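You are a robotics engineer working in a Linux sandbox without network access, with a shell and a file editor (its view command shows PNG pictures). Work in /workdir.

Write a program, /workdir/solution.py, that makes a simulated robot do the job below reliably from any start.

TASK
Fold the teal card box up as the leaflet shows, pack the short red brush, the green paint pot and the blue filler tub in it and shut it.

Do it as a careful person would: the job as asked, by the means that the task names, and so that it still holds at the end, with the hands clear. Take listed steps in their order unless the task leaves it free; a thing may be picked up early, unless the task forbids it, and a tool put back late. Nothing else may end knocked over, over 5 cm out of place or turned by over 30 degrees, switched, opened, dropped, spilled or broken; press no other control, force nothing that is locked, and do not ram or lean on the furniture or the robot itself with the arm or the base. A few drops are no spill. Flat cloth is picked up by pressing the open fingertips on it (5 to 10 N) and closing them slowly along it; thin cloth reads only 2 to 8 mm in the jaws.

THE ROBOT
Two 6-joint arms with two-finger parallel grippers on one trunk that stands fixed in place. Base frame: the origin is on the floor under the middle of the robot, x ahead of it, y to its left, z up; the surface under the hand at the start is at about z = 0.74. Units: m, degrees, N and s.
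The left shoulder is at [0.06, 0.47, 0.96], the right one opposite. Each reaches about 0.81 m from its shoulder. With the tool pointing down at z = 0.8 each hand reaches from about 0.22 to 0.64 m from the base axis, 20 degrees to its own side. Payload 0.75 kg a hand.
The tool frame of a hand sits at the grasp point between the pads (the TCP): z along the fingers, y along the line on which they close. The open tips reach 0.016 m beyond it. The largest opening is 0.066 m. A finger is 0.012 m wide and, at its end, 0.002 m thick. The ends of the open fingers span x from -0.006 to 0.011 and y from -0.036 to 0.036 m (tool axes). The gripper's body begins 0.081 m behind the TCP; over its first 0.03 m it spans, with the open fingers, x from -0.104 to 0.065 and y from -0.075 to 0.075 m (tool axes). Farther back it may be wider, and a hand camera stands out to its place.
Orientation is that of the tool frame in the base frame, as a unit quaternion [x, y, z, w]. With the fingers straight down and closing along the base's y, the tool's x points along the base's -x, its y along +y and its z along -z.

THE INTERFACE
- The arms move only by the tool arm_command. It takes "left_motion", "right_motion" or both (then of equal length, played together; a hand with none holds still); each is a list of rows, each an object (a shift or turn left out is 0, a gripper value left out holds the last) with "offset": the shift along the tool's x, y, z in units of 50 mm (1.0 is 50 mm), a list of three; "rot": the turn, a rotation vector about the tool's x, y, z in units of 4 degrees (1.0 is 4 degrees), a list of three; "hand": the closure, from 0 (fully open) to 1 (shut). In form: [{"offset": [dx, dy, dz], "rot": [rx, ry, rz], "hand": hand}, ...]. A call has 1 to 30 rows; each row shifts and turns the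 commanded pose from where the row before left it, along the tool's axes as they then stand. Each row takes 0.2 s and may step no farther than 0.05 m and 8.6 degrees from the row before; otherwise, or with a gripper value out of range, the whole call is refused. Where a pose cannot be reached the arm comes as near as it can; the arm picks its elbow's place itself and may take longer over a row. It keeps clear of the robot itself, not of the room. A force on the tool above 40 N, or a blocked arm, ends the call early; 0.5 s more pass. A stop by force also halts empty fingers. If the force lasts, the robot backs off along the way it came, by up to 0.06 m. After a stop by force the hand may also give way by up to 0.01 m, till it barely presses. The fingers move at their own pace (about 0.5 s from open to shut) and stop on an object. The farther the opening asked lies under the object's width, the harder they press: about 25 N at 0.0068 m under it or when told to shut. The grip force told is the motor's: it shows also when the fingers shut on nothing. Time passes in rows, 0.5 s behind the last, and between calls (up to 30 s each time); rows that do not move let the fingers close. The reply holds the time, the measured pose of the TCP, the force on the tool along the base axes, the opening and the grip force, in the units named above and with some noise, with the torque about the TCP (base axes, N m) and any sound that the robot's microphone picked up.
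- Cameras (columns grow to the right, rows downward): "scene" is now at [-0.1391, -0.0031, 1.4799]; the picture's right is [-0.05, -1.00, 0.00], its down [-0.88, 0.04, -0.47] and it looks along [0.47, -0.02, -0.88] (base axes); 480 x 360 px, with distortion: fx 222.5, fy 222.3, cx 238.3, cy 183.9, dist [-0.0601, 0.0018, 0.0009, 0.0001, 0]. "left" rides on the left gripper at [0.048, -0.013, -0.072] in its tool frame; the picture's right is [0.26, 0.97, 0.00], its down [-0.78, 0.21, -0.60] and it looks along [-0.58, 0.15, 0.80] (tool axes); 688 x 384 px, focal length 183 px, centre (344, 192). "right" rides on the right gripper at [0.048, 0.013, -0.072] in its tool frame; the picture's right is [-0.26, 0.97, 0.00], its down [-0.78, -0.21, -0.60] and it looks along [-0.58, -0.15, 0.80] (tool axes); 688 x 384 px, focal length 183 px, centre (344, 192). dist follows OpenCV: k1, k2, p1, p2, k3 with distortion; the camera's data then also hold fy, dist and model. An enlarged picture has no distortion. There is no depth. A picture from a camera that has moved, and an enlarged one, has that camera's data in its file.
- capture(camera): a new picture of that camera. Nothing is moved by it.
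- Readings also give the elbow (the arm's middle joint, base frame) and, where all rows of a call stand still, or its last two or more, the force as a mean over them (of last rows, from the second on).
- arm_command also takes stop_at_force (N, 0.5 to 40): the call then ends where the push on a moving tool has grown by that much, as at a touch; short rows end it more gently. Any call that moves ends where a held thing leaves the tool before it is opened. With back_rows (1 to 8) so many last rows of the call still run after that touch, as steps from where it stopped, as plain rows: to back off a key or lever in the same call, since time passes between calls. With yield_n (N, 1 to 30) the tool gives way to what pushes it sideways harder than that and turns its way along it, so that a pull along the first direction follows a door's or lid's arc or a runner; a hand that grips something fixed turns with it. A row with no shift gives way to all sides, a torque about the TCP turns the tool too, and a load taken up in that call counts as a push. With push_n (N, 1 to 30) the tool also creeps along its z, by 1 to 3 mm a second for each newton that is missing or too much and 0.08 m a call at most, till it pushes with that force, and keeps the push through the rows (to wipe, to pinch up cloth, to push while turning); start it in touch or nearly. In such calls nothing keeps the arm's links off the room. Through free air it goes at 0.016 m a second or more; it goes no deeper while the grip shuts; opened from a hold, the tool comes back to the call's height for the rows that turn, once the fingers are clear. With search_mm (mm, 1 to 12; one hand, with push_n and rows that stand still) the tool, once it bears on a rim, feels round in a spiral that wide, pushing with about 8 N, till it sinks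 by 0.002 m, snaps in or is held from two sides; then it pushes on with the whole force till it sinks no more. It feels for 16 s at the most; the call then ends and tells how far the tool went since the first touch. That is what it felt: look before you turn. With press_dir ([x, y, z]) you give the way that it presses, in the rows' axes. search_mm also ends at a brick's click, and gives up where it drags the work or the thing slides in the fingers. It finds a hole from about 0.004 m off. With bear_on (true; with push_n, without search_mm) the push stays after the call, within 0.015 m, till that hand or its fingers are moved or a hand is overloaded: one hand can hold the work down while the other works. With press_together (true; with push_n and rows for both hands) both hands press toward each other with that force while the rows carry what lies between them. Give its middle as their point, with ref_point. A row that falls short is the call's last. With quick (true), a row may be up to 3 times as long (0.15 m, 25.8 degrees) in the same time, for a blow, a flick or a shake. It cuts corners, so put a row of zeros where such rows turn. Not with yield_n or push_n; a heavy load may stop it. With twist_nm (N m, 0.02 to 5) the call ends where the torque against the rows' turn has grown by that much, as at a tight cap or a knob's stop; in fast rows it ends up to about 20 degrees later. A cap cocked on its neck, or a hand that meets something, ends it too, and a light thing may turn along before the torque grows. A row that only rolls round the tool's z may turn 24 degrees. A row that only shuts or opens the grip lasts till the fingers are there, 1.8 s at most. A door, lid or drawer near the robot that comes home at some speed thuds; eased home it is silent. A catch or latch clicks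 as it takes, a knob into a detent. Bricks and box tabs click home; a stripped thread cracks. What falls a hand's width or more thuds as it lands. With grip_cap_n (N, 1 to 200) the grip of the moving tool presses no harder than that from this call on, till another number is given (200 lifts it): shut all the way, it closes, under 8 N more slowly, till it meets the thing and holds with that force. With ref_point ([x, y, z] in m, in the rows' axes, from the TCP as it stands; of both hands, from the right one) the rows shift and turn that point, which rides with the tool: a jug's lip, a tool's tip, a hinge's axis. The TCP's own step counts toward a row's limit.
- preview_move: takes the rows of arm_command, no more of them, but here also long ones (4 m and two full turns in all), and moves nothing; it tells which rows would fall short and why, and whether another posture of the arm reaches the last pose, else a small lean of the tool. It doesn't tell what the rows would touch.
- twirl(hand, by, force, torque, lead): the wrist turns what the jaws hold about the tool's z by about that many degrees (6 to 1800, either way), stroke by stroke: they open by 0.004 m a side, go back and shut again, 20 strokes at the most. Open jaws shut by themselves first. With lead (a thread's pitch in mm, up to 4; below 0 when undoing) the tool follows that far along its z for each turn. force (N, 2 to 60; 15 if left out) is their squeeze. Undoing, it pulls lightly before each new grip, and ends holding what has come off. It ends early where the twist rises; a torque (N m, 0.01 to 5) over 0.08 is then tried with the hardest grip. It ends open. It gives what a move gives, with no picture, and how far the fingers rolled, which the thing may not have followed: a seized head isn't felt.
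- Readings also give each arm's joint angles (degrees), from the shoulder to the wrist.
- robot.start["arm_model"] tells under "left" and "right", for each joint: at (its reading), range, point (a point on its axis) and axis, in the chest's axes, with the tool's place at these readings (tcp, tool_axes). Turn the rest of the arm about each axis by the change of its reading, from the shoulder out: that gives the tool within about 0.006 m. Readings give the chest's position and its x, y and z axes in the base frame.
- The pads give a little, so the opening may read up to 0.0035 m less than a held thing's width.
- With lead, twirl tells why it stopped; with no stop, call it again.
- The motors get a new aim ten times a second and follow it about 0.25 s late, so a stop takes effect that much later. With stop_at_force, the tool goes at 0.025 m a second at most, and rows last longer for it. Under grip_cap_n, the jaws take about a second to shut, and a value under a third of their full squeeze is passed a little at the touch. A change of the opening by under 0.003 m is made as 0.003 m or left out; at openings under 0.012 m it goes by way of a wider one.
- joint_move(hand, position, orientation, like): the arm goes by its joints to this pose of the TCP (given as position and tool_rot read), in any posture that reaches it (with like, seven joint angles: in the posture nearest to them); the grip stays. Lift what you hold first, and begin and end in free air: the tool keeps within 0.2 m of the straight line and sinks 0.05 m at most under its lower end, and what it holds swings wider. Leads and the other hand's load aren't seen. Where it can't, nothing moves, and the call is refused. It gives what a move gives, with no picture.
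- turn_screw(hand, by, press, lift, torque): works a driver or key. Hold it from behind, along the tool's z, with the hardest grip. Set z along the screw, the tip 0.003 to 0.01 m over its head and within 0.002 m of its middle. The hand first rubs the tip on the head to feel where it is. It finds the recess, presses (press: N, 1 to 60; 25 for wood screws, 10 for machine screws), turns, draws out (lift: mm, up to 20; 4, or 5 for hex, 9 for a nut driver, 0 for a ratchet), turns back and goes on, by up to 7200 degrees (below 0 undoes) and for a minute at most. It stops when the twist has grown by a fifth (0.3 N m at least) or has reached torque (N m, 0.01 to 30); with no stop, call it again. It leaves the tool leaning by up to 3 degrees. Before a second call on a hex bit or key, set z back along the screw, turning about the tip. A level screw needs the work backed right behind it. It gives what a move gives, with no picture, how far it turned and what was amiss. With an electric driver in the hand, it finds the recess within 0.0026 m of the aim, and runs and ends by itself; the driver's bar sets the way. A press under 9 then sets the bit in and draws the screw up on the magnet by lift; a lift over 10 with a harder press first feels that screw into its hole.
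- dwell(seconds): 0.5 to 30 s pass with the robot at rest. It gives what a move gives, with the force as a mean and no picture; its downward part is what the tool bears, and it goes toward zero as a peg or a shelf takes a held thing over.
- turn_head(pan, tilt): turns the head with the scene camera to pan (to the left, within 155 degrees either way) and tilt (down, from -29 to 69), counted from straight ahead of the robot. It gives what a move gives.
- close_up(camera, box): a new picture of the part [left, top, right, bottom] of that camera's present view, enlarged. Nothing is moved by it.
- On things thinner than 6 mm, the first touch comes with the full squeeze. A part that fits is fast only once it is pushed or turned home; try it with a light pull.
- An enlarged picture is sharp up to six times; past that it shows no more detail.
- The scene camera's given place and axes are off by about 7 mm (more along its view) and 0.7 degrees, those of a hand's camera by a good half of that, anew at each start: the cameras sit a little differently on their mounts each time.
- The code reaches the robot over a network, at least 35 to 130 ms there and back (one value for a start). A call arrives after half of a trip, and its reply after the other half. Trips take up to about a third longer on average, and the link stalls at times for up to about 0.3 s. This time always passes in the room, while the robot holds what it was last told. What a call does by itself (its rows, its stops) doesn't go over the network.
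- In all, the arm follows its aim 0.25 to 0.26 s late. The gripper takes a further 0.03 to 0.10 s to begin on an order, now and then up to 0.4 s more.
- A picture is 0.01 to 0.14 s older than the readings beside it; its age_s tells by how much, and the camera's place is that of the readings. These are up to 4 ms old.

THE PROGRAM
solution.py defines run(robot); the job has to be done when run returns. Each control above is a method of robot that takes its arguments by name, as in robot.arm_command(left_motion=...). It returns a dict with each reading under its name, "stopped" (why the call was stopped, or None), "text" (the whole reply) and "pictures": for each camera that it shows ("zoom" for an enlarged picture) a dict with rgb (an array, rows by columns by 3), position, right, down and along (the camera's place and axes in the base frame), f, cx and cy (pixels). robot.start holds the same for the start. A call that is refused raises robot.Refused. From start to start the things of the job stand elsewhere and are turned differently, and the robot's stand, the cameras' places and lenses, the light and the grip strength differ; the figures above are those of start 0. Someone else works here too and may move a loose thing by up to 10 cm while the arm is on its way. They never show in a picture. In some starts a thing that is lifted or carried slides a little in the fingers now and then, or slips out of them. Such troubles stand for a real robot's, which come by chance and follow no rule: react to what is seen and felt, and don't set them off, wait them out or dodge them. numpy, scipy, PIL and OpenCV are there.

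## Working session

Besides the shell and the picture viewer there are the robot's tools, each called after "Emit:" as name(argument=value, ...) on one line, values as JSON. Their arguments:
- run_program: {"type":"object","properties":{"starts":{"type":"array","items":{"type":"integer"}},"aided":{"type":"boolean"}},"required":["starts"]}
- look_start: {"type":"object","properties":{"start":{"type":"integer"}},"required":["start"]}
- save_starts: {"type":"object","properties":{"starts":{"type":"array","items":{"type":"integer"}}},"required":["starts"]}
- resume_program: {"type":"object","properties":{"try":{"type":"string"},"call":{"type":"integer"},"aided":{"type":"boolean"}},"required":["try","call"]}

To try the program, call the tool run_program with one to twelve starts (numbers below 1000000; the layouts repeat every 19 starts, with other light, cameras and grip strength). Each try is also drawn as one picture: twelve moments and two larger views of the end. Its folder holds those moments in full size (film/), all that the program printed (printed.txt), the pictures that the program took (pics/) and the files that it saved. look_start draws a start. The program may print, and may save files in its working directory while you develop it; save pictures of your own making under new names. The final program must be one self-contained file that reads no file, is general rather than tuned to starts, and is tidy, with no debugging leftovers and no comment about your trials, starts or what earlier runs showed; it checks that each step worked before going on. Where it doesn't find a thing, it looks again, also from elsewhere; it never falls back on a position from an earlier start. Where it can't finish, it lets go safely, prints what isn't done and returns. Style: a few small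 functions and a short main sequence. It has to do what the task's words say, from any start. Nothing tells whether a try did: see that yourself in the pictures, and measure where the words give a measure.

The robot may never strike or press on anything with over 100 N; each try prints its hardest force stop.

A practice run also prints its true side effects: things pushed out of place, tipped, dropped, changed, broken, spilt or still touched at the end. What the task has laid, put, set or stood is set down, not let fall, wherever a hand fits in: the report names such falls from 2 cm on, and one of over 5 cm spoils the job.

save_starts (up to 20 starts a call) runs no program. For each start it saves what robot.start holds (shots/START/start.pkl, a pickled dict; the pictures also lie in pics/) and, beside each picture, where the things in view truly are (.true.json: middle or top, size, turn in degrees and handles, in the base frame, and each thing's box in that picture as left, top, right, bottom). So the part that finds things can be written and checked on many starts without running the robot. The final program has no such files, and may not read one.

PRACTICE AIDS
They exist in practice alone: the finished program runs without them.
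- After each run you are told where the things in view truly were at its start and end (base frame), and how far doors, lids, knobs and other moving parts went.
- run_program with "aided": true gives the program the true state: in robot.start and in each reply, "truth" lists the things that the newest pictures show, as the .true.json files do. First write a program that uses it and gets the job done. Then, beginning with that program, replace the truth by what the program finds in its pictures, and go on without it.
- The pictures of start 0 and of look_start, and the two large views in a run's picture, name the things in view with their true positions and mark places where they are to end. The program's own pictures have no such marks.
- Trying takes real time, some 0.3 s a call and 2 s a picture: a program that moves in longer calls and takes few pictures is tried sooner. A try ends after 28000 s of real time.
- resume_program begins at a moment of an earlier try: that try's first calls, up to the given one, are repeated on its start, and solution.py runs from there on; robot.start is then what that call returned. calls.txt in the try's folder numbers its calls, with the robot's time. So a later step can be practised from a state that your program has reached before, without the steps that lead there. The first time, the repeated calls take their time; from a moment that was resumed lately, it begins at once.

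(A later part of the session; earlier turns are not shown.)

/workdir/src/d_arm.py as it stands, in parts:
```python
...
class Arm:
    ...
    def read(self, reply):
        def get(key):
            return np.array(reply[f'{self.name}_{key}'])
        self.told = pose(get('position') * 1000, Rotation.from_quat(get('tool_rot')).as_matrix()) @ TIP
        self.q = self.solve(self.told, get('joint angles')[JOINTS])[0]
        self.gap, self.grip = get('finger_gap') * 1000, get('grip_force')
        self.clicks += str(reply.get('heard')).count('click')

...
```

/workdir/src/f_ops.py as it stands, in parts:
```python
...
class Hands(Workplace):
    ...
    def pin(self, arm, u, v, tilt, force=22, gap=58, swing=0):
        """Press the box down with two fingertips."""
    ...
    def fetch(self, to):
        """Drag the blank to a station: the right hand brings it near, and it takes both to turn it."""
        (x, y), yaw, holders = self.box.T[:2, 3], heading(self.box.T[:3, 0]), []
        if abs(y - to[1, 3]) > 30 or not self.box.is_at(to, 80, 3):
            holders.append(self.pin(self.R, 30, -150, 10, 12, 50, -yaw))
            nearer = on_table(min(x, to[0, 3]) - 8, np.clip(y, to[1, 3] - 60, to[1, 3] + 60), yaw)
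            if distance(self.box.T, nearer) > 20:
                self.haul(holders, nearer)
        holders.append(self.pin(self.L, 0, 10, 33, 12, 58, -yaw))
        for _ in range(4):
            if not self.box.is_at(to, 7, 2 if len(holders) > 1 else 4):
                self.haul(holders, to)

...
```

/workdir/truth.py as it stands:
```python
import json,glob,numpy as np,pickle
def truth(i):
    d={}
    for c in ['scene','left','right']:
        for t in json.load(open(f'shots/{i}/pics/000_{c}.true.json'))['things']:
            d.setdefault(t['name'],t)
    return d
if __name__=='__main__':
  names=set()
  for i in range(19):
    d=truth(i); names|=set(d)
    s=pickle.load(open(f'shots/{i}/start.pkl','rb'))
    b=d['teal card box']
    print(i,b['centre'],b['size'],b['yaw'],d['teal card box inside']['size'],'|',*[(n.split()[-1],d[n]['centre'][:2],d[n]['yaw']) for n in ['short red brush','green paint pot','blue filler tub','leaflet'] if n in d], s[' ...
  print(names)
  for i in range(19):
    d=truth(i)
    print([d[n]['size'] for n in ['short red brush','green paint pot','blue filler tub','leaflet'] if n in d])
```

```bash
cd /workdir && cat src/g_job.py src/x_dev.py
```

```text
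# ---------------------------------------------------------------- the job

# Where the box stands for a step: the least x, the least distance from the table's near edge, y and yaw.
STATIONS = {'far side': (322, 85, -70, -5), 'near side': (380, 136, -70, -5), 'front': (355, 90, -25, -5),
            'back': (362, 90, 10, 0), 'far wing': (330, 85, 85, 0), 'near wing': (374, 124, 85, 0),
            'flap': (374, 124, 85, 0), 'packing': (345, 88, 10, 0), 'lid': (345, 88, -15, 0)}

# How a panel is folded up from the table: the left hand's pin, the right hand's fork and sweep, the angle
# at which the panel is to rest, and the least that will do.
FOLDS = {'far side': ((-15, -5, 33), (-Y, -60, 16), (12, 20, 10), 90, 85),
         'near side': ((25, 55, 33), (-Y, 0, 8), (12, 20, 10), 90, 85),
         'far wing': ((0, -198, 31), (-Y, -50, 16), (10, 14, 4), 62, 45),
         'near wing': ((13, -198, 31), (-Y, 50, 8), (10, 14, 4), 62, 45),
         'flap': ((13, -178, 30), (-X, 0, 0), (10, 20, 10), 86, 72)}

# Postures over the blank in which the hands' cameras are used: u, v, height, lean, nod and yaw.
VIEWS = [(0, 30, 70, 25, 10, 0), (0, 50, 90, 20, 10, -70), (0, 30, 60, 0, 0, 0), (40, 30, 90, 20, 0, 70), (0, 20, 90, 10, -20, 0)]


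class Job(Hands):
    def station(self, name):
        least, margin, y, yaw = STATIONS[name]
        return on_table(max(least, self.near + margin), y, yaw)

    def bring(self, name):
        """Move the box to a station, by a wall if it has one."""
        to = self.station(name)
        self.look()
        if self.box.is_at(to, 12, 4):
            return
        if self.box.angle['front wall'] > 80:
            self.slide(self.grip_front(), to)
        elif self.box.angle['near side'] > 80:
            self.slide(self.grip_wall(self.R, 'near side', -Y), to)
        else:
            self.fetch(to)
        self.clear_hands()
        self.look()
        if not self.box.is_at(to, 25, 8):
            raise Trouble('the box has not come along')

    def in_the_way(self, thing, T, margin=0):
        """Whether a thing stands where the box comes to be, or the hand that works at its front."""
        (x, y), radius = thing.spine(T).T, thing.width / 2 + margin
        in_lane = abs(x - self.station('front')[0, 3] - 12) < 30 + radius
        return (y - radius < 196 + 1.3 * thing.height * in_lane).any()

    def parking(self, thing, slot, nod):
        """The free place out of the way that is nearest to a slot."""
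        def free(T):
            spine, radius = thing.spine(T), thing.width / 2
            gaps = [(spine[:, None] - other.spine(other.T)) / (radius + other.width / 2 + np.array([8, 26]))
                    for other in self.things if other is not thing]
            return (spine[0, 0] - radius > self.near + 12 and T[1, 3] + radius < self.left - 12
                    and np.linalg.norm(gaps, axis=-1).min() > 1 and not self.in_the_way(thing, T, 6))
        places = [on_table(x, y) for x in np.arange(max(272, 252 + 1.5 * nod), self.near + 260, 6) for y in range(200, 440, 6)]
        for T in sorted(places, key=lambda T: distance(T, slot)):
            if free(T):
                return T
        raise Trouble(f'there is no room for the {thing.name}')

    def park(self, thing):
        def act():
            slot = on_table(self.station('front')[0, 3] + 12 + 2.55 * thing.place[0], min(self.left - 40, 265))
            T, nod = self.reach_for(thing, slot[0, 3])
            self.carry(thing, T, nod, self.parking(thing, slot, nod))

        def done():
            self.find(*self.things)
            return not self.in_the_way(thing, thing.T)
        self.ensure(f'putting the {thing.name} aside', act, done)

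    def prepare(self, station):
        """Put aside what is in the way, and bring the box to a station."""
        self.find(*self.things)
        for _ in range(6):
            blocking = [thing for thing in self.things if self.in_the_way(thing, thing.T)]
            if blocking:
                self.park(max(blocking, key=lambda thing: thing.T[1, 3]))
        self.bring(station)

    def get_ready(self):
        def again():
            self.prepare('far side')
            self.calibrate(VIEWS[1:])
        self.get_bearings()
        self.ensure('locating the hands', lambda: self.calibrate(VIEWS[:2]), lambda: self.L.views and self.R.views)
        self.ensure('laying the blank ready', again, lambda: min(len(self.L.views), len(self.R.views)) >= 4)

    def fold(self, name):
        """Fold a panel up from the table."""
        pin, (camera, along, tilt), sweep, wanted, least = FOLDS[name]
        top = wanted / 0.665 + 11

        def act():
            nonlocal top
            self.prepare(name)
            holder, fork = self.pin(self.L, *pin), Fork(self.box, name, camera, along, min(tilt, 8))
            self.R.travel(fork.at(extent(name) + 5, 25, 8, 62).T, 62)
            if self.box.angle[name] < 6:
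                self.break_in(holder, self.R, fork)
            elif self.box.angle[name] > wanted - 25:
                top = min(top + (wanted - self.box.angle[name]) / 0.665, 162)
            fork.tilt = tilt
            self.sweep(holder, self.R, fork, top, *sweep)
        self.ensure(f'folding the {name} up', act, lambda: self.inspect(*family(name)) >= least)

    def fold_ears(self, end):
        ears = [f'{where} {end} ear' for where in (FAR, NEAR)]

        def unfolded():
            return [ear for ear in ears if self.box.angle[ear] < 72]

        def act():
            self.prepare(end)
            if end == 'front':
                self.pin(self.R, 0, -66, 28, 20, 40)
            else:
                self.L.follow([self.grip_front().step()])
            for ear in unfolded():
                self.look(20)
                self.fold_ear(*((self.L, ear, 46) if end == 'front' else (self.R, ear, 40)))

        def done():
            self.inspect(*ears)
            return not unfolded()
        self.ensure(f'folding the {end} ears in', act, done)

    def fold_front(self):
        def lift():
            self.prepare('front')
            fork = Fork(self.box, 'front wall', -X)
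            self.L.travel(fork.at(111, 40, 40, 62).T, 62)
            self.slip_under(self.grip_wall(self.R, 'near side', -Y), self.L, fork, 97, about((100, 0, 0), Y, 9))
            self.R.withdraw()
            self.stand_up(self.pin(self.R, 0, -66, 28, 20, 40), self.L, fork, 97, 3, 90, 38)

        def roll():
            self.prepare('front')
            self.roll_over(self.pin(self.R, 0, -66, 28, 20, 40), self.L)
        self.ensure('raising the front wall', lift, lambda: self.inspect('front wall') >= 25)
        self.ensure('rolling the front wall over the ears', roll, lambda: self.inspect('front wall') >= 82, 1)

    def raise_back(self):
        def act():
            self.prepare('packing')
            grip, fork = self.grip_front(), Fork(self.box, 'back wall', -X)
            self.slip_under(grip, self.R, fork, 210, about((0, 88, 0), -X, 4.5))
            self.stand_up(grip, self.R, fork, 210, 8, 98, 55)
        self.ensure('raising the back wall', act, lambda: self.inspect('back wall') >= 30)

    def pack(self, thing):
        def place():
            return self.box.T @ pose((*thing.place, CARD))

        def act():
            self.bring('packing')
            self.find(*self.things)
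            self.carry(thing, *self.reach_for(thing, 0), place())

        def done():
            self.look()
            self.find(thing)
            return thing.set_down and distance(thing.T, place()) < 14
        thing.set_down = False
        self.ensure(f'packing the {thing.name}', act, done)

    def shut(self):
        def act():
            if self.box.angle['lid'] < 55:
                grip = self.grip_wall(self.L, 'far side', -Y, 0, 30, 46, -30)
                self.slide(grip, self.station('lid'))
                self.swing_lid(grip)
                self.tuck_wings()
            else:
                self.R.travel(self.astride(self.R, 90, self.box.angle['lid'] - 10, 100, 36).T, 66, height=150)
            self.tuck_flap()

        def done():
            self.robot.dwell(seconds=10)
            self.inspect('lid', 'back wall', 'lid')
            return self.box.angle['back wall'] + self.box.angle['lid'] >= 176
        self.ensure('shutting the lid', act, done, 3)


def work(job):
    job.get_ready()
    job.fold('far side')
    job.fold('near side')
    job.fold_ears('front')
    job.fold_front()
    job.fold_ears('back')
    for name in 'far wing', 'near wing', 'flap':
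        job.fold(name)
    job.raise_back()
    for thing in job.things:
        job.pack(thing)
    job.shut()


def run(robot):
    try:
        work(Job(robot))
    except (Trouble, robot.Refused) as trouble:
        print(f'Not done: {trouble}, and all that comes after it.')
# ================= dev helpers
import pickle, base64, zlib
np.set_printoptions(precision=1,suppress=True,linewidth=200)
OUT=[]
def print(*a): OUT.append(' '.join(f'{x:.1f}' if isinstance(x,float) else str(x) for x in a)+'\n')
class Rec:
    def __init__(s,robot): s.r=robot; s.start=robot.start; s.Refused=robot.Refused; s.log=[]; s.truth={t['name']:t for t in robot.start.get('truth',[])}; s.fresh=list(s.truth); s.n=0; s.tag=''; s.time=0
    def __getattr__(s,f):
        def g(**k):
            r=getattr(s.r,f)(**k); s.n+=1; s.time=r.get('time_s',s.time)
            if r.get('truth'): s.truth.update({t['name']:t for t in r['truth']}); s.fresh=[t['name'] for t in r['truth']]
            d={a:b for a,b in r.items() if a!='pictures'}; d['pictures']={c:{a:b for a,b in p.items() if a!='rgb'} for c,p in r.get('pictures',{}).items()}; d['tag']=s.tag
            s.log.append((s.n,f,k,d))
            if r.get('stopped'): print('STOPPED',s.n,r['stopped'])
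            extra=[l for l in r.get('text','').split('\n') if l and not l.startswith(('left_','right_','time_s','chest','head pan')) and 'joints allow' not in l and 'stops so far' not in l]
            if extra and f not in('capture','close_up'): print('TEXT',s.n,' '.join(extra)[:300])
            return r
        return g
TRUE={n:'teal card box '+n.replace('far','left').replace('near','right').replace('wing','lid wing').replace('flap','lid flap') for n in list(PANELS)[1:]}
SHORT=dict(zip(list(PANELS)[1:],'F T I B L FL fS fF fB fW nS nF nB nW'.split()))
MARKS={'side':((86.5,0),(109.1,0)),'front ear':((109.8,83.4),(109,112)),'back ear':((109.8,-83),(109,-108.5)),'wing':((81.8,-213.3),(99.3,-216)),'front wall':((0,86.6),(0,109.5)),'wall top':((0,131.8),(0,135.3)),'inner wall':((0,138.5),(0,160.7)),'back wall':((0,-86.5),(0,-109.1)),'lid':((0,-131.4),(0,-213))}
def true_box(truth,fresh=None,flat=True):
    b=Box(np.eye(4)); P=[[0,0,1.4]]; Q=[truth['teal card box']['centre']]
    for n,t in TRUE.items():
        if t in truth: b.angle[n]=truth[t]['now']
    if fresh and TRUE['back wall'] not in fresh and TRUE['lid'] in fresh:
        t=truth['teal card box']; p=apply(inv(on_table(*np.array(t['centre'][:2])*1000,t['yaw']+180)),np.array(truth[TRUE['lid']]['centre'])*1000); b.angle['back wall']=heading((-86.5-p[1],p[2]-1.4))-0.65*b.angle['lid']
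    for n,t in TRUE.items():
        m=MARKS.get(n.replace('far ','').replace('near ',''))
        if m and t in (fresh or truth) and ('wing' not in n or b.angle['back wall']<1) and all(TRUE[p] in (fresh or truth) for p in [PANELS[n][0]] if p!='base'):
            for (u,v),key in zip(m,('pivot','centre')): P.append(apply(b.panel(n),(u*(-1 if 'near' in n else 1),v,1.4))); Q.append(truth[t][key])
    P,Q=np.array(P),np.array(Q)*1000
    if len(P)<4:
        t=truth['teal card box']; b.T=on_table(Q[0,0],Q[0,1],t['yaw']+180); return b
    U,_,V=np.linalg.svd((Q-Q.mean(0)).T@(P-P.mean(0))); R=U@np.diag([1,1,np.linalg.det(U@V)])@V
    b.T=pose(Q.mean(0)-R@P.mean(0),R)
    if flat: b.T=on_table(b.T[0,3],b.T[1,3],heading(R[:,0]))
    return b
def est_force(a):
    qc=a.solve(a.command,a.q)[0]; sag,play=a.slack(a.q); F,p,ax=a.chain(a.q); w=1/(play*STIFFNESS)
    return np.linalg.lstsq(np.cross(ax,F[:3,3]-p)/1000*w[:,None],STIFFNESS*(qc+sag-a.q-play*a.lead)*w,rcond=None)[0]
ITEM={'red brush':'short red brush','blue tub':'blue filler tub','green pot':'green paint pot'}
class Halt(Exception): pass
class Dev(Job):
    def __init__(s,robot):
        rec=Rec(robot); s.skip=s.count=s.depth=0; s.gauge=None
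        if RESUME:
            st=pickle.loads(zlib.decompress(base64.b64decode(RESUME))); rec.n=st['n']; rec.truth={**st['truth'],**rec.truth}
            def make(C,d): o=C.__new__(C); o.__dict__.update(d); return o
            s.__dict__.update(st['job']); s.robot=rec; s.L,s.R=(make(Arm,{**st[k],'robot':rec}) for k in 'LR'); s.box=make(Box,st['box']); s.wide=make(Picture,{**st['wide'],'teal':np.zeros((360,480))})
            s.things=things()
            for t,d in zip(s.things,st['things']): t.__dict__.update(d)
            s.skip=st['count']
        else: Job.__init__(s,rec)
    def get_bearings(s):
        if not s.skip: Job.get_bearings(s); s.gauge=None
    def ensure(s,what,act,done,tries=5):
        if s.depth==0:
            s.count+=1
            if s.count<=s.skip: return
            if s.count>STOP: raise Halt
        print('  '*s.depth+'==',s.count,what,'t',s.robot.time); s.depth+=1; s.robot.tag=f'{s.count}'
        try: Job.ensure(s,what,act,done,tries)
        finally: s.depth-=1
        if s.depth==0: s.mark()
    def mark(s):
        s.robot.dwell(seconds=0.5)
        st=dict(n=s.robot.n,truth=s.robot.truth,count=s.count,job={k:getattr(s,k) for k in ('correction','near','left','gauge')},box=s.box.__dict__,things=[dict(T=t.T,set_down=t.set_down) for t in s.things],wide={k:getattr(s.wide,k) for k in ('T','f','c','k')},**{k:{x:y for x,y in a.__dict__.items() if x!='robot'} for a,k in ((s.L,'L'),(s.R,'R'))})
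        pickle.dump(st,open(f'ck_{s.count}.pkl','wb'))
    def true(s,flat=True): return true_box(s.robot.truth,s.robot.fresh,flat) if 'teal card box' in s.robot.truth else None
    def seen(s,before):
        b=s.true()
        if b is None: return
        if s.gauge is None: s.gauge=b.T@inv(s.box.T)
        d=difference(b.T,s.gauge@s.box.T)[[0,1,5]]
        if abs(d).max()>2.5 or distance(before,s.box.T)>12: print(f'[{s.robot.n}] look err',d,'moved',difference(before,s.box.T)[[0,1,5]])
    def measured(s,names):
        b=s.true(); print(f'[{s.robot.n}] measured',' '.join(f"{SHORT[n]}={s.box.angle[n]:.0f}"+(f"({b.angle[n]:.0f})" if b else '') for n in dict.fromkeys(names)),'at',s.box.T[:2,3],heading(s.box.T[:3,0]))
    def found(s,t):
        q=s.robot.truth.get(ITEM[t.name])
        if q and s.gauge is not None:
            d=(s.gauge@t.T)[:2,3]-np.array(q['centre'][:2])*1000
            if abs(d).max()>5: print(f'[{s.robot.n}] find err',t.name,d)
    def state(s,*ks):
        b=s.true(False)
        if b is None: return ''
        return f"box {b.T[:3,3]-[0,0,TABLE]} {rotvec(b.T[:3,:3])} "+' '.join(f"{SHORT[n]}={a:.0f}"+('' if TRUE[n] in s.robot.fresh else '?') for n,a in b.angle.items() if (n in ks if ks else abs(a)>1))
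    def rep(s,tag,a,*ks): print(f'[{s.robot.n}] .',tag,s.state(*ks),'| gap',a.gap,'err',s.box.T[:3,:3].T@difference(a.goal,a.T)[:3],'F',(s.box.T[:3,:3].T@est_force(a)).round())
    def snap(s,tag,P=(0,0,20),w=50):
        if not SNAPS: return
        old,s.robot.tag=s.robot.tag,tag; u,v=s.wide.pixel(apply(s.box.T,P))
        s.robot.close_up(camera='scene',box=[int(u-w),int(v-w*.75),int(u+w),int(v+w*.75)]); s.robot.tag=old
SNAPS=True
def run(robot):
    d=Dev(robot)
    try: work(d); print('ALL DONE',d.state())
    except Halt: pass
    except Exception:
        import traceback; print(traceback.format_exc()[-900:])
    finally:
        print('end t',d.robot.time,'calls',d.robot.n)
        pickle.dump((d.robot.start,d.robot.log),open('log.pkl','wb'))
        open('out.txt','w').write(''.join(OUT))
```

```bash
cd /workdir && cat dry.py && cat o v tv.py && ls runs | tail -5 && nproc
```

```text
#!/usr/bin/env python3
"""dry.py start [-v]: kinematic run of solution.py with clearance checks per call"""
import sys,pickle,numpy as np
from scipy.spatial import cKDTree
from scipy.spatial.transform import Rotation
import solution as S
from truth import truth
def cube(x,y,s,d=8):
    g=[np.linspace(a,b,max(2,int((b-a)/d)+1)) for a,b in (x,y,s)]; P=np.stack(np.meshgrid(*g,indexing='ij'),-1)
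    m=np.ones(P.shape[:3],bool); m[1:-1,1:-1,1:-1]=0; return P[m]*[1,1,-1]
def body(side): return np.vstack([cube((-25,25),(-75,75),(97,125)),cube((15,63),(-25-13*side,25-13*side),(72,115)),cube((-107,0),(-25,25),(122,170)),cube((-30,30),(-35,35),(125,240))])
BODY={1:body(1),-1:body(-1)}
def fingers(gap):
    P=[]
    for s in np.arange(0,97,4.):
        w=min(5+.3*s,25); t=min(2+.38*s,30)
        for x in np.linspace(-w,w,5):
            for y in (0,t): P+=[(x,gap/2+y,-s),(x,-gap/2-y,-s)]
    return np.array(P)
def box_cloud(box):
    out={}
    for n,(_,_,_,o) in S.PANELS.items():
        o=np.array(o,np.float32); g=np.stack(np.meshgrid(np.arange(o[:,0].min(),o[:,0].max(),5),np.arange(o[:,1].min(),o[:,1].max(),5)),-1).reshape(-1,2)
        g=np.array([p for p in g if S.cv2.pointPolygonTest(o,(float(p[0]),float(p[1])),False)>=0]+[a+(b-a)*t for a,b in zip(o,np.roll(o,1,0)) for t in np.linspace(0,1,20)])
        out[n]=np.c_[g,np.full(len(g),1.4)]
    return out
CLOUD=box_cloud(None)
class Fake:
    Refused=RuntimeError
    def __init__(s,n):
        s.start=pickle.load(open(f'shots/{n}/start.pkl','rb')); s.start['truth']=list(truth(n).values()); s.steps=[]; s.t=0; s.arms={}; s.gap={'left':66,'right':66}; s.n=0
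    def reply(s):
        r={'stopped':None,'time_s':s.t,'text':''}
        for n,a in s.arms.items():
            T=a.chain(a.aimed)[0]@S.inv(S.TIP)
            r.update({n+'_position':T[:3,3]/1000,n+'_tool_rot':Rotation.from_matrix(T[:3,:3]).as_quat(),n+'_joint angles':np.insert(a.aimed,2,0),n+'_finger_gap':max(s.gap[n],HELD[n])/1000,n+'_contact_force':[0,0,0],n+'_grip_force':0})
        return r
    def arm_command(s,**k):
        s.t+=0.7+0.2*max(len(v) for a,v in k.items() if a.endswith('motion'))
        if s.steps:
            W={}
            def low(k,v,info=''):
                if k not in W or v<W[k][0]: W[k]=(v,info)
            box=DEV[0].box; cl={n:S.apply(box.panel(n),P) for n,P in CLOUD.items()}; names=np.concatenate([[n]*len(P) for n,P in cl.items()]); tree=cKDTree(np.vstack(list(cl.values())))
            for a,T,gap,q in s.steps[::-1][::1 if len(s.steps)<8 else 3][::-1]:
                if gap is not None: s.gap[a.name]=gap
                B=S.apply(T,BODY[a.side]); F=S.apply(T,fingers(s.gap[a.name])); o=s.arms['left' if a.name=='right' else 'right']; O=S.apply(o.goal,np.vstack([BODY[o.side],fingers(s.gap[o.name])])); A=np.vstack([B,F])
                low('hands',cKDTree(O).query(A)[0].min()); low('platform',np.maximum(A[:,0]-175,A[:,2]-833).min()); low('table',B[:,2].min()-740)
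                dd,ii=tree.query(B); low('body-box',dd.min(),names[ii[dd.argmin()]])
                for t in DEV[0].things:
                    if t.T is not None and t is not DEV[0].carried: low('thing',np.maximum(np.linalg.norm(A[:,None,:2]-t.spine(t.T),axis=-1).min(1)-t.width/2,A[:,2]-t.T[2,3]-t.height).min(),t.name)
                dd,ii=STAND.query(A); low('leaflet',dd.min(),str(STAND.data[ii[dd.argmin()]].round()))
                low('reach',600-np.linalg.norm(T[:3,3]-216*T[:3,2]-[60,470*a.side,960])); low('J5',min(q[4],126-q[4])); low('J46',175-max(abs(q[3]),abs(q[5]))); low('maxx',600-A[A[:,2]<900,0].max(initial=0))
            lim=dict(hands=11,platform=5,table=15,reach=8,J5=13,J46=8,maxx=-999,thing=5,leaflet=14); lim['body-box']=8
            bad={k:v for k,v in W.items() if v[0]<lim[k] or '-v' in sys.argv}
            import inspect
            if bad: S.print('  !!',a.name,'/'.join(f'{f.function}:{f.lineno}' for f in inspect.stack()[3:8] if f.function not in('follow','against','ensure','work','act','<module>')),' '.join(f'{k}={v[0]:.0f}{v[1]}' for k,v in bad.items()),'q',q.round())
        for a,T,gap,q in s.steps:
            if gap is not None: s.gap[a.name]=gap
        s.steps=[]; return s.reply()
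    def joint_move(s,**k): s.t+=2; return s.reply()
    def turn_head(s,**k): return s.reply()
    def dwell(s,seconds): s.t+=seconds; return s.reply()
    def capture(s,camera): return {'pictures':{camera:s.start['pictures'][camera]}}
    def close_up(s,camera,box): return {'pictures':{'zoom':s.start['pictures'][camera]}}
DEV=[]; N=int(sys.argv[1]); fake=Fake(N); S.RESUME=None; S.STOP=99; TR=truth(N); HELD={'left':0,'right':0}
def stand(x,y,yaw):
    P=[(-85+150*t,v,265*t) for t in np.linspace(0,1,50) for v in np.linspace(-210,210,70)]+[(-85+a*162+b*107,v,195*b) for a in np.linspace(0,1,25) for b in np.linspace(0,1-a,25) for v in(-120,120)]+[(u,v,2) for u in np.linspace(-96,96,20) for v in np.linspace(-210,210,60)]
    return S.apply(S.on_table(x,y,yaw+90),P)
LF=pickle.load(open('stands.pkl','rb')).get(N%19,{}).get(False,(700,50,-90))
STAND=cKDTree(np.vstack([stand(*LF),stand(*{17:(582,-330),5:(580,-530),9:(578,-530),4:(626,-360)}.get(N%19,(LF[0]-20,-450)),90)]))
old=S.Arm.command_for
def cf(a,step):
    r=old(a,step); fake.steps.append((a,step.T,step.gap,a.aimed)); return r
S.Arm.command_for=cf
D=S.Dev
def bearings(d):
    fake.arms={'left':d.L,'right':d.R}; d.clear_hands(); d.box.T=S.true_box(TR).T; pic=S.Picture(fake.start['pictures']['scene']); fit=S.locate_camera(pic,pic.T,d.box,(8,5,3,2,2))
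    if fit: pic.T=fit[0]
    d.near,d.left=S.table_edges(pic); S.print('edges',d.near,d.left)
    for t in d.things: q=TR[S.ITEM[t.name]]; t.T=S.on_table(*np.array(q['centre'][:2])*1000,q['yaw'])
D.get_bearings=bearings
for n in 'look rep snap mark find'.split(): setattr(D,n,lambda *a,**k:None)
D.inspect=lambda d,*n:d.box.angle[n[0]]; S.measure=lambda *a:None; S.Thing.find=lambda *a:None; S.Arm.picture=S.Arm.find_mount=lambda a:None; S.Arm.calibrate=lambda a,b:a.views.append(0)
_c,_g,_a=D.carry,D.grip_wall,D.astride
def carry(d,thing,T,nod,to):
    S.print('   carry',thing.name,T[:2,3],S.heading(T[:3,0]),'nod',nod,'->',to[:2,3]); HELD['left']=thing.width-1; d.carried=thing; _c(d,thing,T,nod,to); d.carried=None; thing.T=to; HELD['left']=0
def grip(d,arm,*a): HELD[arm.name]=3; h=_g(d,arm,*a); HELD[arm.name]=0; return h
def astride(d,arm,wall,lid,*a):
    d.box.angle.update({'back wall':max(wall,41),'lid':lid}); return _a(d,arm,wall,lid,*a)
D.carry,D.grip_wall,D.astride,D.carried=carry,grip,astride,None
d=D(fake); DEV.append(d); fake.arms={'left':d.L,'right':d.R}
try: S.work(d)
except Exception:
    import traceback; S.print(traceback.format_exc()[-700:])
O=[l for l in S.OUT if not l.startswith(('left e','right e','hand sees','span'))]; O=[l for l,m in zip(O,O[1:]+['==']) if not(l.strip().startswith('==') and not m.startswith('  !!'))]
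print('#####',N); print(''.join(l for l in dict.fromkeys(O) if '-c' in sys.argv or not l.startswith(('   carry','edges')))[:2500],'time',round(fake.t))
#!/bin/bash
cat $(ls -d runs/${1}* | tail -1)/out.txt | sed -E 's/ (F|fS|fF|nS|nF|fB|nB)=(89|90|88)\??//g; s/ T=8[01]\?? I=(98|99|100)\??//' | cut -c1-190
#!/usr/bin/env python3
# v run cols scale callnumbers/tags...
import sys,glob,os,pickle,cv2,numpy as np
def pictures(run):
    st,log=pickle.load(open(run+'/log.pkl','rb'))
    fs=sorted([f for f in glob.glob(run+'/pics/*.png') if not os.path.basename(f).startswith('000')],key=lambda f:int(os.path.basename(f).split('_')[0]))
    ls=[l for l in log if l[1] in('capture','close_up')]
    return list(zip(ls,fs[len(fs)-len(ls):]))
def find(r): return sorted(glob.glob('runs/*'))[-1] if r=='last' else sorted(glob.glob(f'runs/{r}*'))[-1]
if __name__=='__main__':
    run=find(sys.argv[1]); cols,scale=int(sys.argv[2]),float(sys.argv[3]); sel=sys.argv[4:]; T=[]
    for (n,f,k,d),fn in pictures(run):
        cam='z' if f=='close_up' else k['camera'][0]
        if any(s in(str(n),d['tag'],d['tag']+':'+cam,cam,'all') for s in sel):
            i=cv2.imread(fn); i=cv2.resize(i,None,fx=scale,fy=scale,interpolation=cv2.INTER_AREA)
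            for c,w in((0,3),((0,255,255),1)): cv2.putText(i,f"{n} {d['tag']}",(4,16),0,.5,c,w)
            T.append(i)
    h,w=max(i.shape[0] for i in T),max(i.shape[1] for i in T); T=[np.pad(i,((0,h-i.shape[0]),(0,w-i.shape[1]),(0,0))) for i in T]
    while len(T)%cols: T.append(T[0]*0)
    cv2.imwrite('pics/m.png',np.vstack([np.hstack(T[i:i+cols]) for i in range(0,len(T),cols)])); print(run,len(T))
import sys,pickle,glob,json,cv2,time,numpy as np,importlib.machinery
exec(''.join(open(f).read() for f in sorted(glob.glob('/workdir/src/*.py'))).replace('def print(*a)','def print_(*a)'))
v=importlib.machinery.SourceFileLoader('v','v').load_module()
def shots(run):
    st,log=pickle.load(open(v.find(run)+'/log.pkl','rb')); truth={t['name']:t for t in st.get('truth',[])}; T={}
    for n,f,k,d in log:
        fresh=[t['name'] for t in d.get('truth',[])]; truth.update({t['name']:t for t in d.get('truth',[])}); T[n]=(dict(truth),fresh)
    for (n,f,k,d),fn in v.pictures(v.find(run)):
        data=dict(list(d['pictures'].values())[0]); data['rgb']=cv2.imread(fn)[...,::-1]
        yield n,f,k['camera'],d.get('tag',''),data,T[n]
def draw(pic,box,data,name='pics/m.png',s=2):
    im=cv2.resize(np.ascontiguousarray(data['rgb'][...,::-1]),None,fx=s,fy=s,interpolation=cv2.INTER_CUBIC); e=box.edges(pic.T[:3,3]); ok,f,n=teal_ends(pic,pic.T,e,2)
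    for p,o in zip(pic.pixel(e[0]),ok): cv2.circle(im,tuple(((p+.5)*s).astype(int).tolist()),1,(0,0,255) if o else (0,255,255),-1)
    if name: cv2.imwrite(name,im)
    return im
039_start0
040_start0
041_start0
042_start0
043_start0
2
```

```bash
cd /workdir && python3 - <<'E'
import re
p='src/f_ops.py'; s=open(p).read()
s=s.replace("holders.append(self.pin(self.R, 30, -150, 10, 12, 50, -yaw))","holders.append(self.pin(self.R, 30, -155, 13, 12, 50, -yaw))")
s=s.replace("holders.append(self.pin(self.L, 0, 10, 33, 12, 58, -yaw))","holders.append(self.pin(self.L, 0, 18, 33, 12, 58, -yaw))")
open(p,'w').write(s)
E
./mk 2
```

```text
(no output)
```

Emit:
run_program(starts=[0,2,6], aided=true)

```text
start 0: the program ran to its end; ended at 122 s after 80 calls; force stops 0; side effects: none; picture: runs/046_start0/film.png
truly, at the start (base frame, m): teal card box middle [0.324, -0.05, 0.741], turned -160.0 degrees; short red brush middle [0.38, 0.311, 0.748], turned -38.0 degrees; teal card box inside top [0.325, -0.051, 0.743], turned -160.0 degrees; green paint pot middle [0.413, 0.16, 0.757], turned 0.0 degrees; blue filler tub middle [0.491, 0.271, 0.754], turned 42.0 degrees; teal card box left front ear middle [0.388, 0.093, 0.742], turned to -0.0 degrees (shut 90.0, open 0.0); teal card box inner wall middle [0.269, 0.101, 0.742], turned to -0.0 degrees (shut 90.0, open 0.0); teal card box wall top middle [0.278, 0.077, 0.742], turned to -0.0 degrees (shut 90.0, open 0.0); teal card box right side middle [0.222, -0.087, 0.741], turned to 0.0 degrees (shut 90.0, open 0.0); leaflet middle [0.644, 0.089, 0.873], turned -90.0 degrees; teal card box front wall middle [0.287, 0.053, 0.742], turned to 0.0 degrees (shut 90.0, open 0.0); teal card box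 back wall middle [0.362, -0.152, 0.741], turned to 0.0 degrees (shut 90.0, open 0.0); teal card box right front ear middle [0.183, 0.018, 0.742], turned to 0.0 degrees (shut 90.0, open 0.0); teal card box right back ear middle [0.259, -0.189, 0.741], turned to 0.0 degrees (shut 90.0, open 0.0); teal card box left side middle [0.427, -0.012, 0.741], turned to 0.0 degrees (shut 90.0, open 0.0); teal card box left back ear middle [0.464, -0.114, 0.742], turned to 0.0 degrees (shut 90.0, open 0.0)
truly, at the end (base frame, m): teal card box middle [0.319, -0.075, 0.741], turned 177.0 degrees; short red brush middle [0.38, 0.311, 0.748], turned -38.0 degrees; teal card box inside top [0.319, -0.077, 0.743], turned 177.0 degrees; green paint pot middle [0.275, 0.259, 0.757], turned 1.0 degrees; blue filler tub middle [0.491, 0.271, 0.754], turned 42.0 degrees; teal card box lid flap middle [0.303, -0.387, 0.742], turned to 0.7 degrees (shut 90.0, open 0.0); teal card box lid middle [0.308, -0.288, 0.741], turned to -0.0 degrees (shut 90.0, open 0.0); teal card box left lid wing middle [0.407, -0.296, 0.742], turned to 0.6 degrees (shut 90.0, open 0.0); teal card box right lid wing middle [0.209, -0.286, 0.742], turned to 0.7 degrees (shut 90.0, open 0.0); teal card box back wall middle [0.313, -0.184, 0.741], turned to 0.0 degrees (shut 90.0, open 0.0); teal card box left back ear middle [0.422, -0.189, 0.742], turned to 0.3 degrees (shut 90.0, open 0.0); teal card box right back ear middle [0.205, -0.178, 0.742], turned to 0.3 degrees (shut 90.0, open 0.0); leaflet middle [0.626, -0.38, 0.873], turned 90.0 degrees; teal card box inner wall middle [0.327, 0.086, 0.742], turned to -0.0 degrees (shut 90.0, open 0.0); teal card box wall top middle [0.326, 0.06, 0.742], turned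 to -0.0 degrees (shut 90.0, open 0.0); teal card box left side middle [0.428, -0.08, 0.742], turned to 0.4 degrees (shut 90.0, open 0.0)
truly, parts that move: teal card box left front ear turns from 90 (shut) to 0 (open) degrees: -0 at the start, -0 to 0.1 on the way, 0.1 at the end; teal card box inner wall turns from 90 (shut) to 0 (open) degrees: -0 at the start, -0 to -0 on the way, -0 at the end; teal card box wall top turns from 90 (shut) to 0 (open) degrees: -0 at the start, -0 to -0 on the way, -0 at the end; teal card box right side turns from 90 (shut) to 0 (open) degrees: 0 at the start, 0 to 0.5 on the way, 0.5 at the end; teal card box front wall turns from 90 (shut) to 0 (open) degrees: 0 at the start, 0 to 0.4 on the way, 0.4 at the end; teal card box back wall turns from 90 (shut) to 0 (open) degrees: 0 at the start, -0.1 to 0 on the way, 0 at the end; teal card box right front ear turns from 90 (shut) to 0 (open) degrees: 0 at the start, 0 to 0.2 on the way, 0.2 at the end; teal card box right back ear turns from 90 (shut) to 0 (open) degrees: 0 at the start, 0 to 0.3 on the way, 0.3 at the end

start 2: the program ran to its end; ended at 176 s after 107 calls; force stops 1, the hardest at 40 N; side effects: none; picture: runs/046_start2/film.png
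truly, at the start (base frame, m): teal card box middle [0.371, -0.213, 0.741], turned -176.0 degrees; short red brush middle [0.313, 0.047, 0.748], turned -13.0 degrees; teal card box inside top [0.371, -0.214, 0.743], turned -176.0 degrees; green paint pot middle [0.49, -0.018, 0.757], turned 178.0 degrees; blue filler tub middle [0.442, 0.051, 0.754], turned -75.0 degrees; teal card box inner wall middle [0.36, -0.052, 0.741], turned to 0.0 degrees (shut 90.0, open 0.0); teal card box wall top middle [0.362, -0.078, 0.741], turned to -0.0 degrees (shut 90.0, open 0.0); teal card box front wall middle [0.364, -0.104, 0.741], turned to -0.0 degrees (shut 90.0, open 0.0); teal card box right side middle [0.262, -0.22, 0.741], turned to 0.0 degrees (shut 90.0, open 0.0); teal card box back wall middle [0.379, -0.322, 0.741], turned to -0.0 degrees (shut 90.0, open 0.0); teal card box right front ear middle [0.255, -0.109, 0.741], turned to -0.0 degrees (shut 90.0, open 0.0); teal card box left front ear middle [0.472, -0.094, 0.741], turned to -0.0 degrees (shut 90.0, open 0.0); teal card box left side middle [0.48, -0.205, 0.741], turned to 0.0 degrees (shut 90.0, open 0.0); teal card box right back ear middle [0.27, -0.329, 0.741], turned to 0.0 degrees (shut 90.0, open 0.0); leaflet middle [0.651, 0.003, 0.873], turned -98.0 degrees; teal card box left back ear middle [0.487, -0.314, 0.741], turned to 0.0 degrees (shut 90.0, open 0.0)
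truly, at the end (base frame, m): teal card box middle [0.327, -0.066, 0.742], turned 176.0 degrees; short red brush middle [0.362, 0.273, 0.748], turned -1.0 degrees; teal card box inside top [0.327, -0.068, 0.743], turned 176.0 degrees; green paint pot middle [0.282, 0.232, 0.757], turned -143.0 degrees; blue filler tub middle [0.462, 0.272, 0.754], turned -75.0 degrees; teal card box lid flap middle [0.305, -0.378, 0.742], turned to 0.7 degrees (shut 90.0, open 0.0); teal card box lid middle [0.312, -0.279, 0.741], turned to 0.0 degrees (shut 90.0, open 0.0); teal card box left lid wing middle [0.411, -0.289, 0.742], turned to 1.1 degrees (shut 90.0, open 0.0); teal card box right lid wing middle [0.213, -0.275, 0.742], turned to 1.1 degrees (shut 90.0, open 0.0); teal card box back wall middle [0.319, -0.175, 0.741], turned to -0.0 degrees (shut 90.0, open 0.0); teal card box left back ear middle [0.428, -0.182, 0.742], turned to 0.4 degrees (shut 90.0, open 0.0); teal card box right back ear middle [0.211, -0.167, 0.742], turned to 0.4 degrees (shut 90.0, open 0.0); leaflet middle [0.626, -0.48, 0.873], turned 90.0 degrees; teal card box inner wall middle [0.338, 0.094, 0.742], turned to -0.0 degrees (shut 90.0, open 0.0); teal card box wall top middle [0.336, 0.069, 0.742], turned to 0.0 degrees (shut 90.0, open 0.0); teal card box left side middle [0.436, -0.074, 0.742], turned to 0.4 degrees (shut 90.0, open 0.0)
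truly, parts that move: teal card box inner wall turns from 90 (shut) to 0 (open) degrees: 0 at the start, 0 to 0 on the way, -0 at the end; teal card box wall top turns from 90 (shut) to 0 (open) degrees: -0 at the start, -0 to -0 on the way, 0 at the end; teal card box front wall turns from 90 (shut) to 0 (open) degrees: -0 at the start, -0 to 0.2 on the way, 0.2 at the end; teal card box right side turns from 90 (shut) to 0 (open) degrees: 0 at the start, 0 to 0.3 on the way, 0.3 at the end; teal card box back wall turns from 90 (shut) to 0 (open) degrees: -0 at the start, -0.1 to -0 on the way, -0 at the end; teal card box right front ear turns from 90 (shut) to 0 (open) degrees: -0 at the start, -0 to 0.2 on the way, 0.2 at the end; teal card box left front ear turns from 90 (shut) to 0 (open) degrees: -0 at the start, -0 to 0.2 on the way, 0.2 at the end; teal card box left side turns from 90 (shut) to 0 (open) degrees: 0 at the start, 0 to 0.4 on the way, 0.4 at the end

start 6: the program ran to its end; ended at 398 s after 289 calls; force stops 0; side effects: none; picture: runs/046_start6/film.png
truly, at the start (base frame, m): teal card box middle [0.381, -0.209, 0.741], turned -172.0 degrees; short red brush middle [0.418, 0.025, 0.748], turned -34.0 degrees; teal card box inside top [0.382, -0.21, 0.743], turned -172.0 degrees; green paint pot middle [0.315, 0.193, 0.757], turned 33.0 degrees; blue filler tub middle [0.469, 0.218, 0.754], turned -37.0 degrees; teal card box front wall middle [0.366, -0.1, 0.741], turned to -0.0 degrees (shut 90.0, open 0.0); teal card box wall top middle [0.363, -0.075, 0.741], turned to -0.0 degrees (shut 90.0, open 0.0); teal card box right front ear middle [0.258, -0.113, 0.741], turned to -0.0 degrees (shut 90.0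, open 0.0); teal card box inner wall middle [0.359, -0.05, 0.741], turned to 0.0 degrees (shut 90.0, open 0.0); teal card box right side middle [0.273, -0.224, 0.741], turned to 0.0 degrees (shut 90.0, open 0.0); teal card box left front ear middle [0.474, -0.083, 0.741], turned to -0.0 degrees (shut 90.0, open 0.0); teal card box left side middle [0.489, -0.194, 0.741], turned to 0.0 degrees (shut 90.0, open 0.0); teal card box back wall middle [0.396, -0.317, 0.741], turned to -0.0 degrees (shut 90.0, open 0.0); teal card box right back ear middle [0.288, -0.331, 0.741], turned to 0.0 degrees (shut 90.0, open 0.0); teal card box left back ear middle [0.504, -0.301, 0.741], turned to 0.0 degrees (shut 90.0, open 0.0); teal card box lid middle [0.411, -0.42, 0.741], turned to 0.0 degrees (shut 90.0, open 0.0)
truly, at the end (base frame, m): teal card box middle [0.381, -0.209, 0.741], turned -172.0 degrees; short red brush middle [0.476, 0.063, 0.748], turned -18.0 degrees; teal card box inside top [0.382, -0.21, 0.743], turned -172.0 degrees; green paint pot middle [0.292, 0.262, 0.757], turned 33.0 degrees; blue filler tub middle [0.469, 0.218, 0.754], turned -37.0 degrees; teal card box right lid wing middle [0.313, -0.437, 0.741], turned to 0.0 degrees (shut 90.0, open 0.0); teal card box right back ear middle [0.288, -0.331, 0.741], turned to 0.0 degrees (shut 90.0, open 0.0); teal card box lid middle [0.411, -0.42, 0.741], turned to 0.0 degrees (shut 90.0, open 0.0); teal card box back wall middle [0.396, -0.317, 0.741], turned to -0.0 degrees (shut 90.0, open 0.0); teal card box lid flap middle [0.425, -0.518, 0.741], turned to 0.0 degrees (shut 90.0, open 0.0); teal card box right side middle [0.273, -0.224, 0.741], turned to 0.0 degrees (shut 90.0, open 0.0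); teal card box left lid wing middle [0.51, -0.409, 0.741], turned to 0.0 degrees (shut 90.0, open 0.0); teal card box left back ear middle [0.504, -0.301, 0.741], turned to 0.0 degrees (shut 90.0, open 0.0); teal card box left side middle [0.489, -0.194, 0.741], turned to 0.0 degrees (shut 90.0, open 0.0); teal card box right front ear middle [0.258, -0.113, 0.741], turned to -0.0 degrees (shut 90.0, open 0.0); teal card box front wall middle [0.366, -0.1, 0.741], turned to -0.0 degrees (shut 90.0, open 0.0)
truly, parts that move: teal card box front wall turns from 90 (shut) to 0 (open) degrees: -0 at the start, -0 to -0 on the way, -0 at the end; teal card box wall top turns from 90 (shut) to 0 (open) degrees: -0 at the start, -0 to -0 on the way, -0 at the end; teal card box right front ear turns from 90 (shut) to 0 (open) degrees: -0 at the start, -0 to -0 on the way, -0 at the end; teal card box inner wall turns from 90 (shut) to 0 (open) degrees: 0 at the start, 0 to 0 on the way, 0 at the end; teal card box right side turns from 90 (shut) to 0 (open) degrees: 0 at the start, 0 to 0 on the way, 0 at the end; teal card box left front ear turns from 90 (shut) to 0 (open) degrees: -0 at the start, -0 to -0 on the way, -0 at the end; teal card box left side turns from 90 (shut) to 0 (open) degrees: 0 at the start, 0 to 0 on the way, 0 at the end; teal card box back wall turns from 90 (shut) to 0 (open) degrees: -0 at the start, -0 to -0 on the way, -0 at the end
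```

```bash
cd /workdir && ls runs | tail -3
```

```text
046_start0
046_start2
046_start6
```

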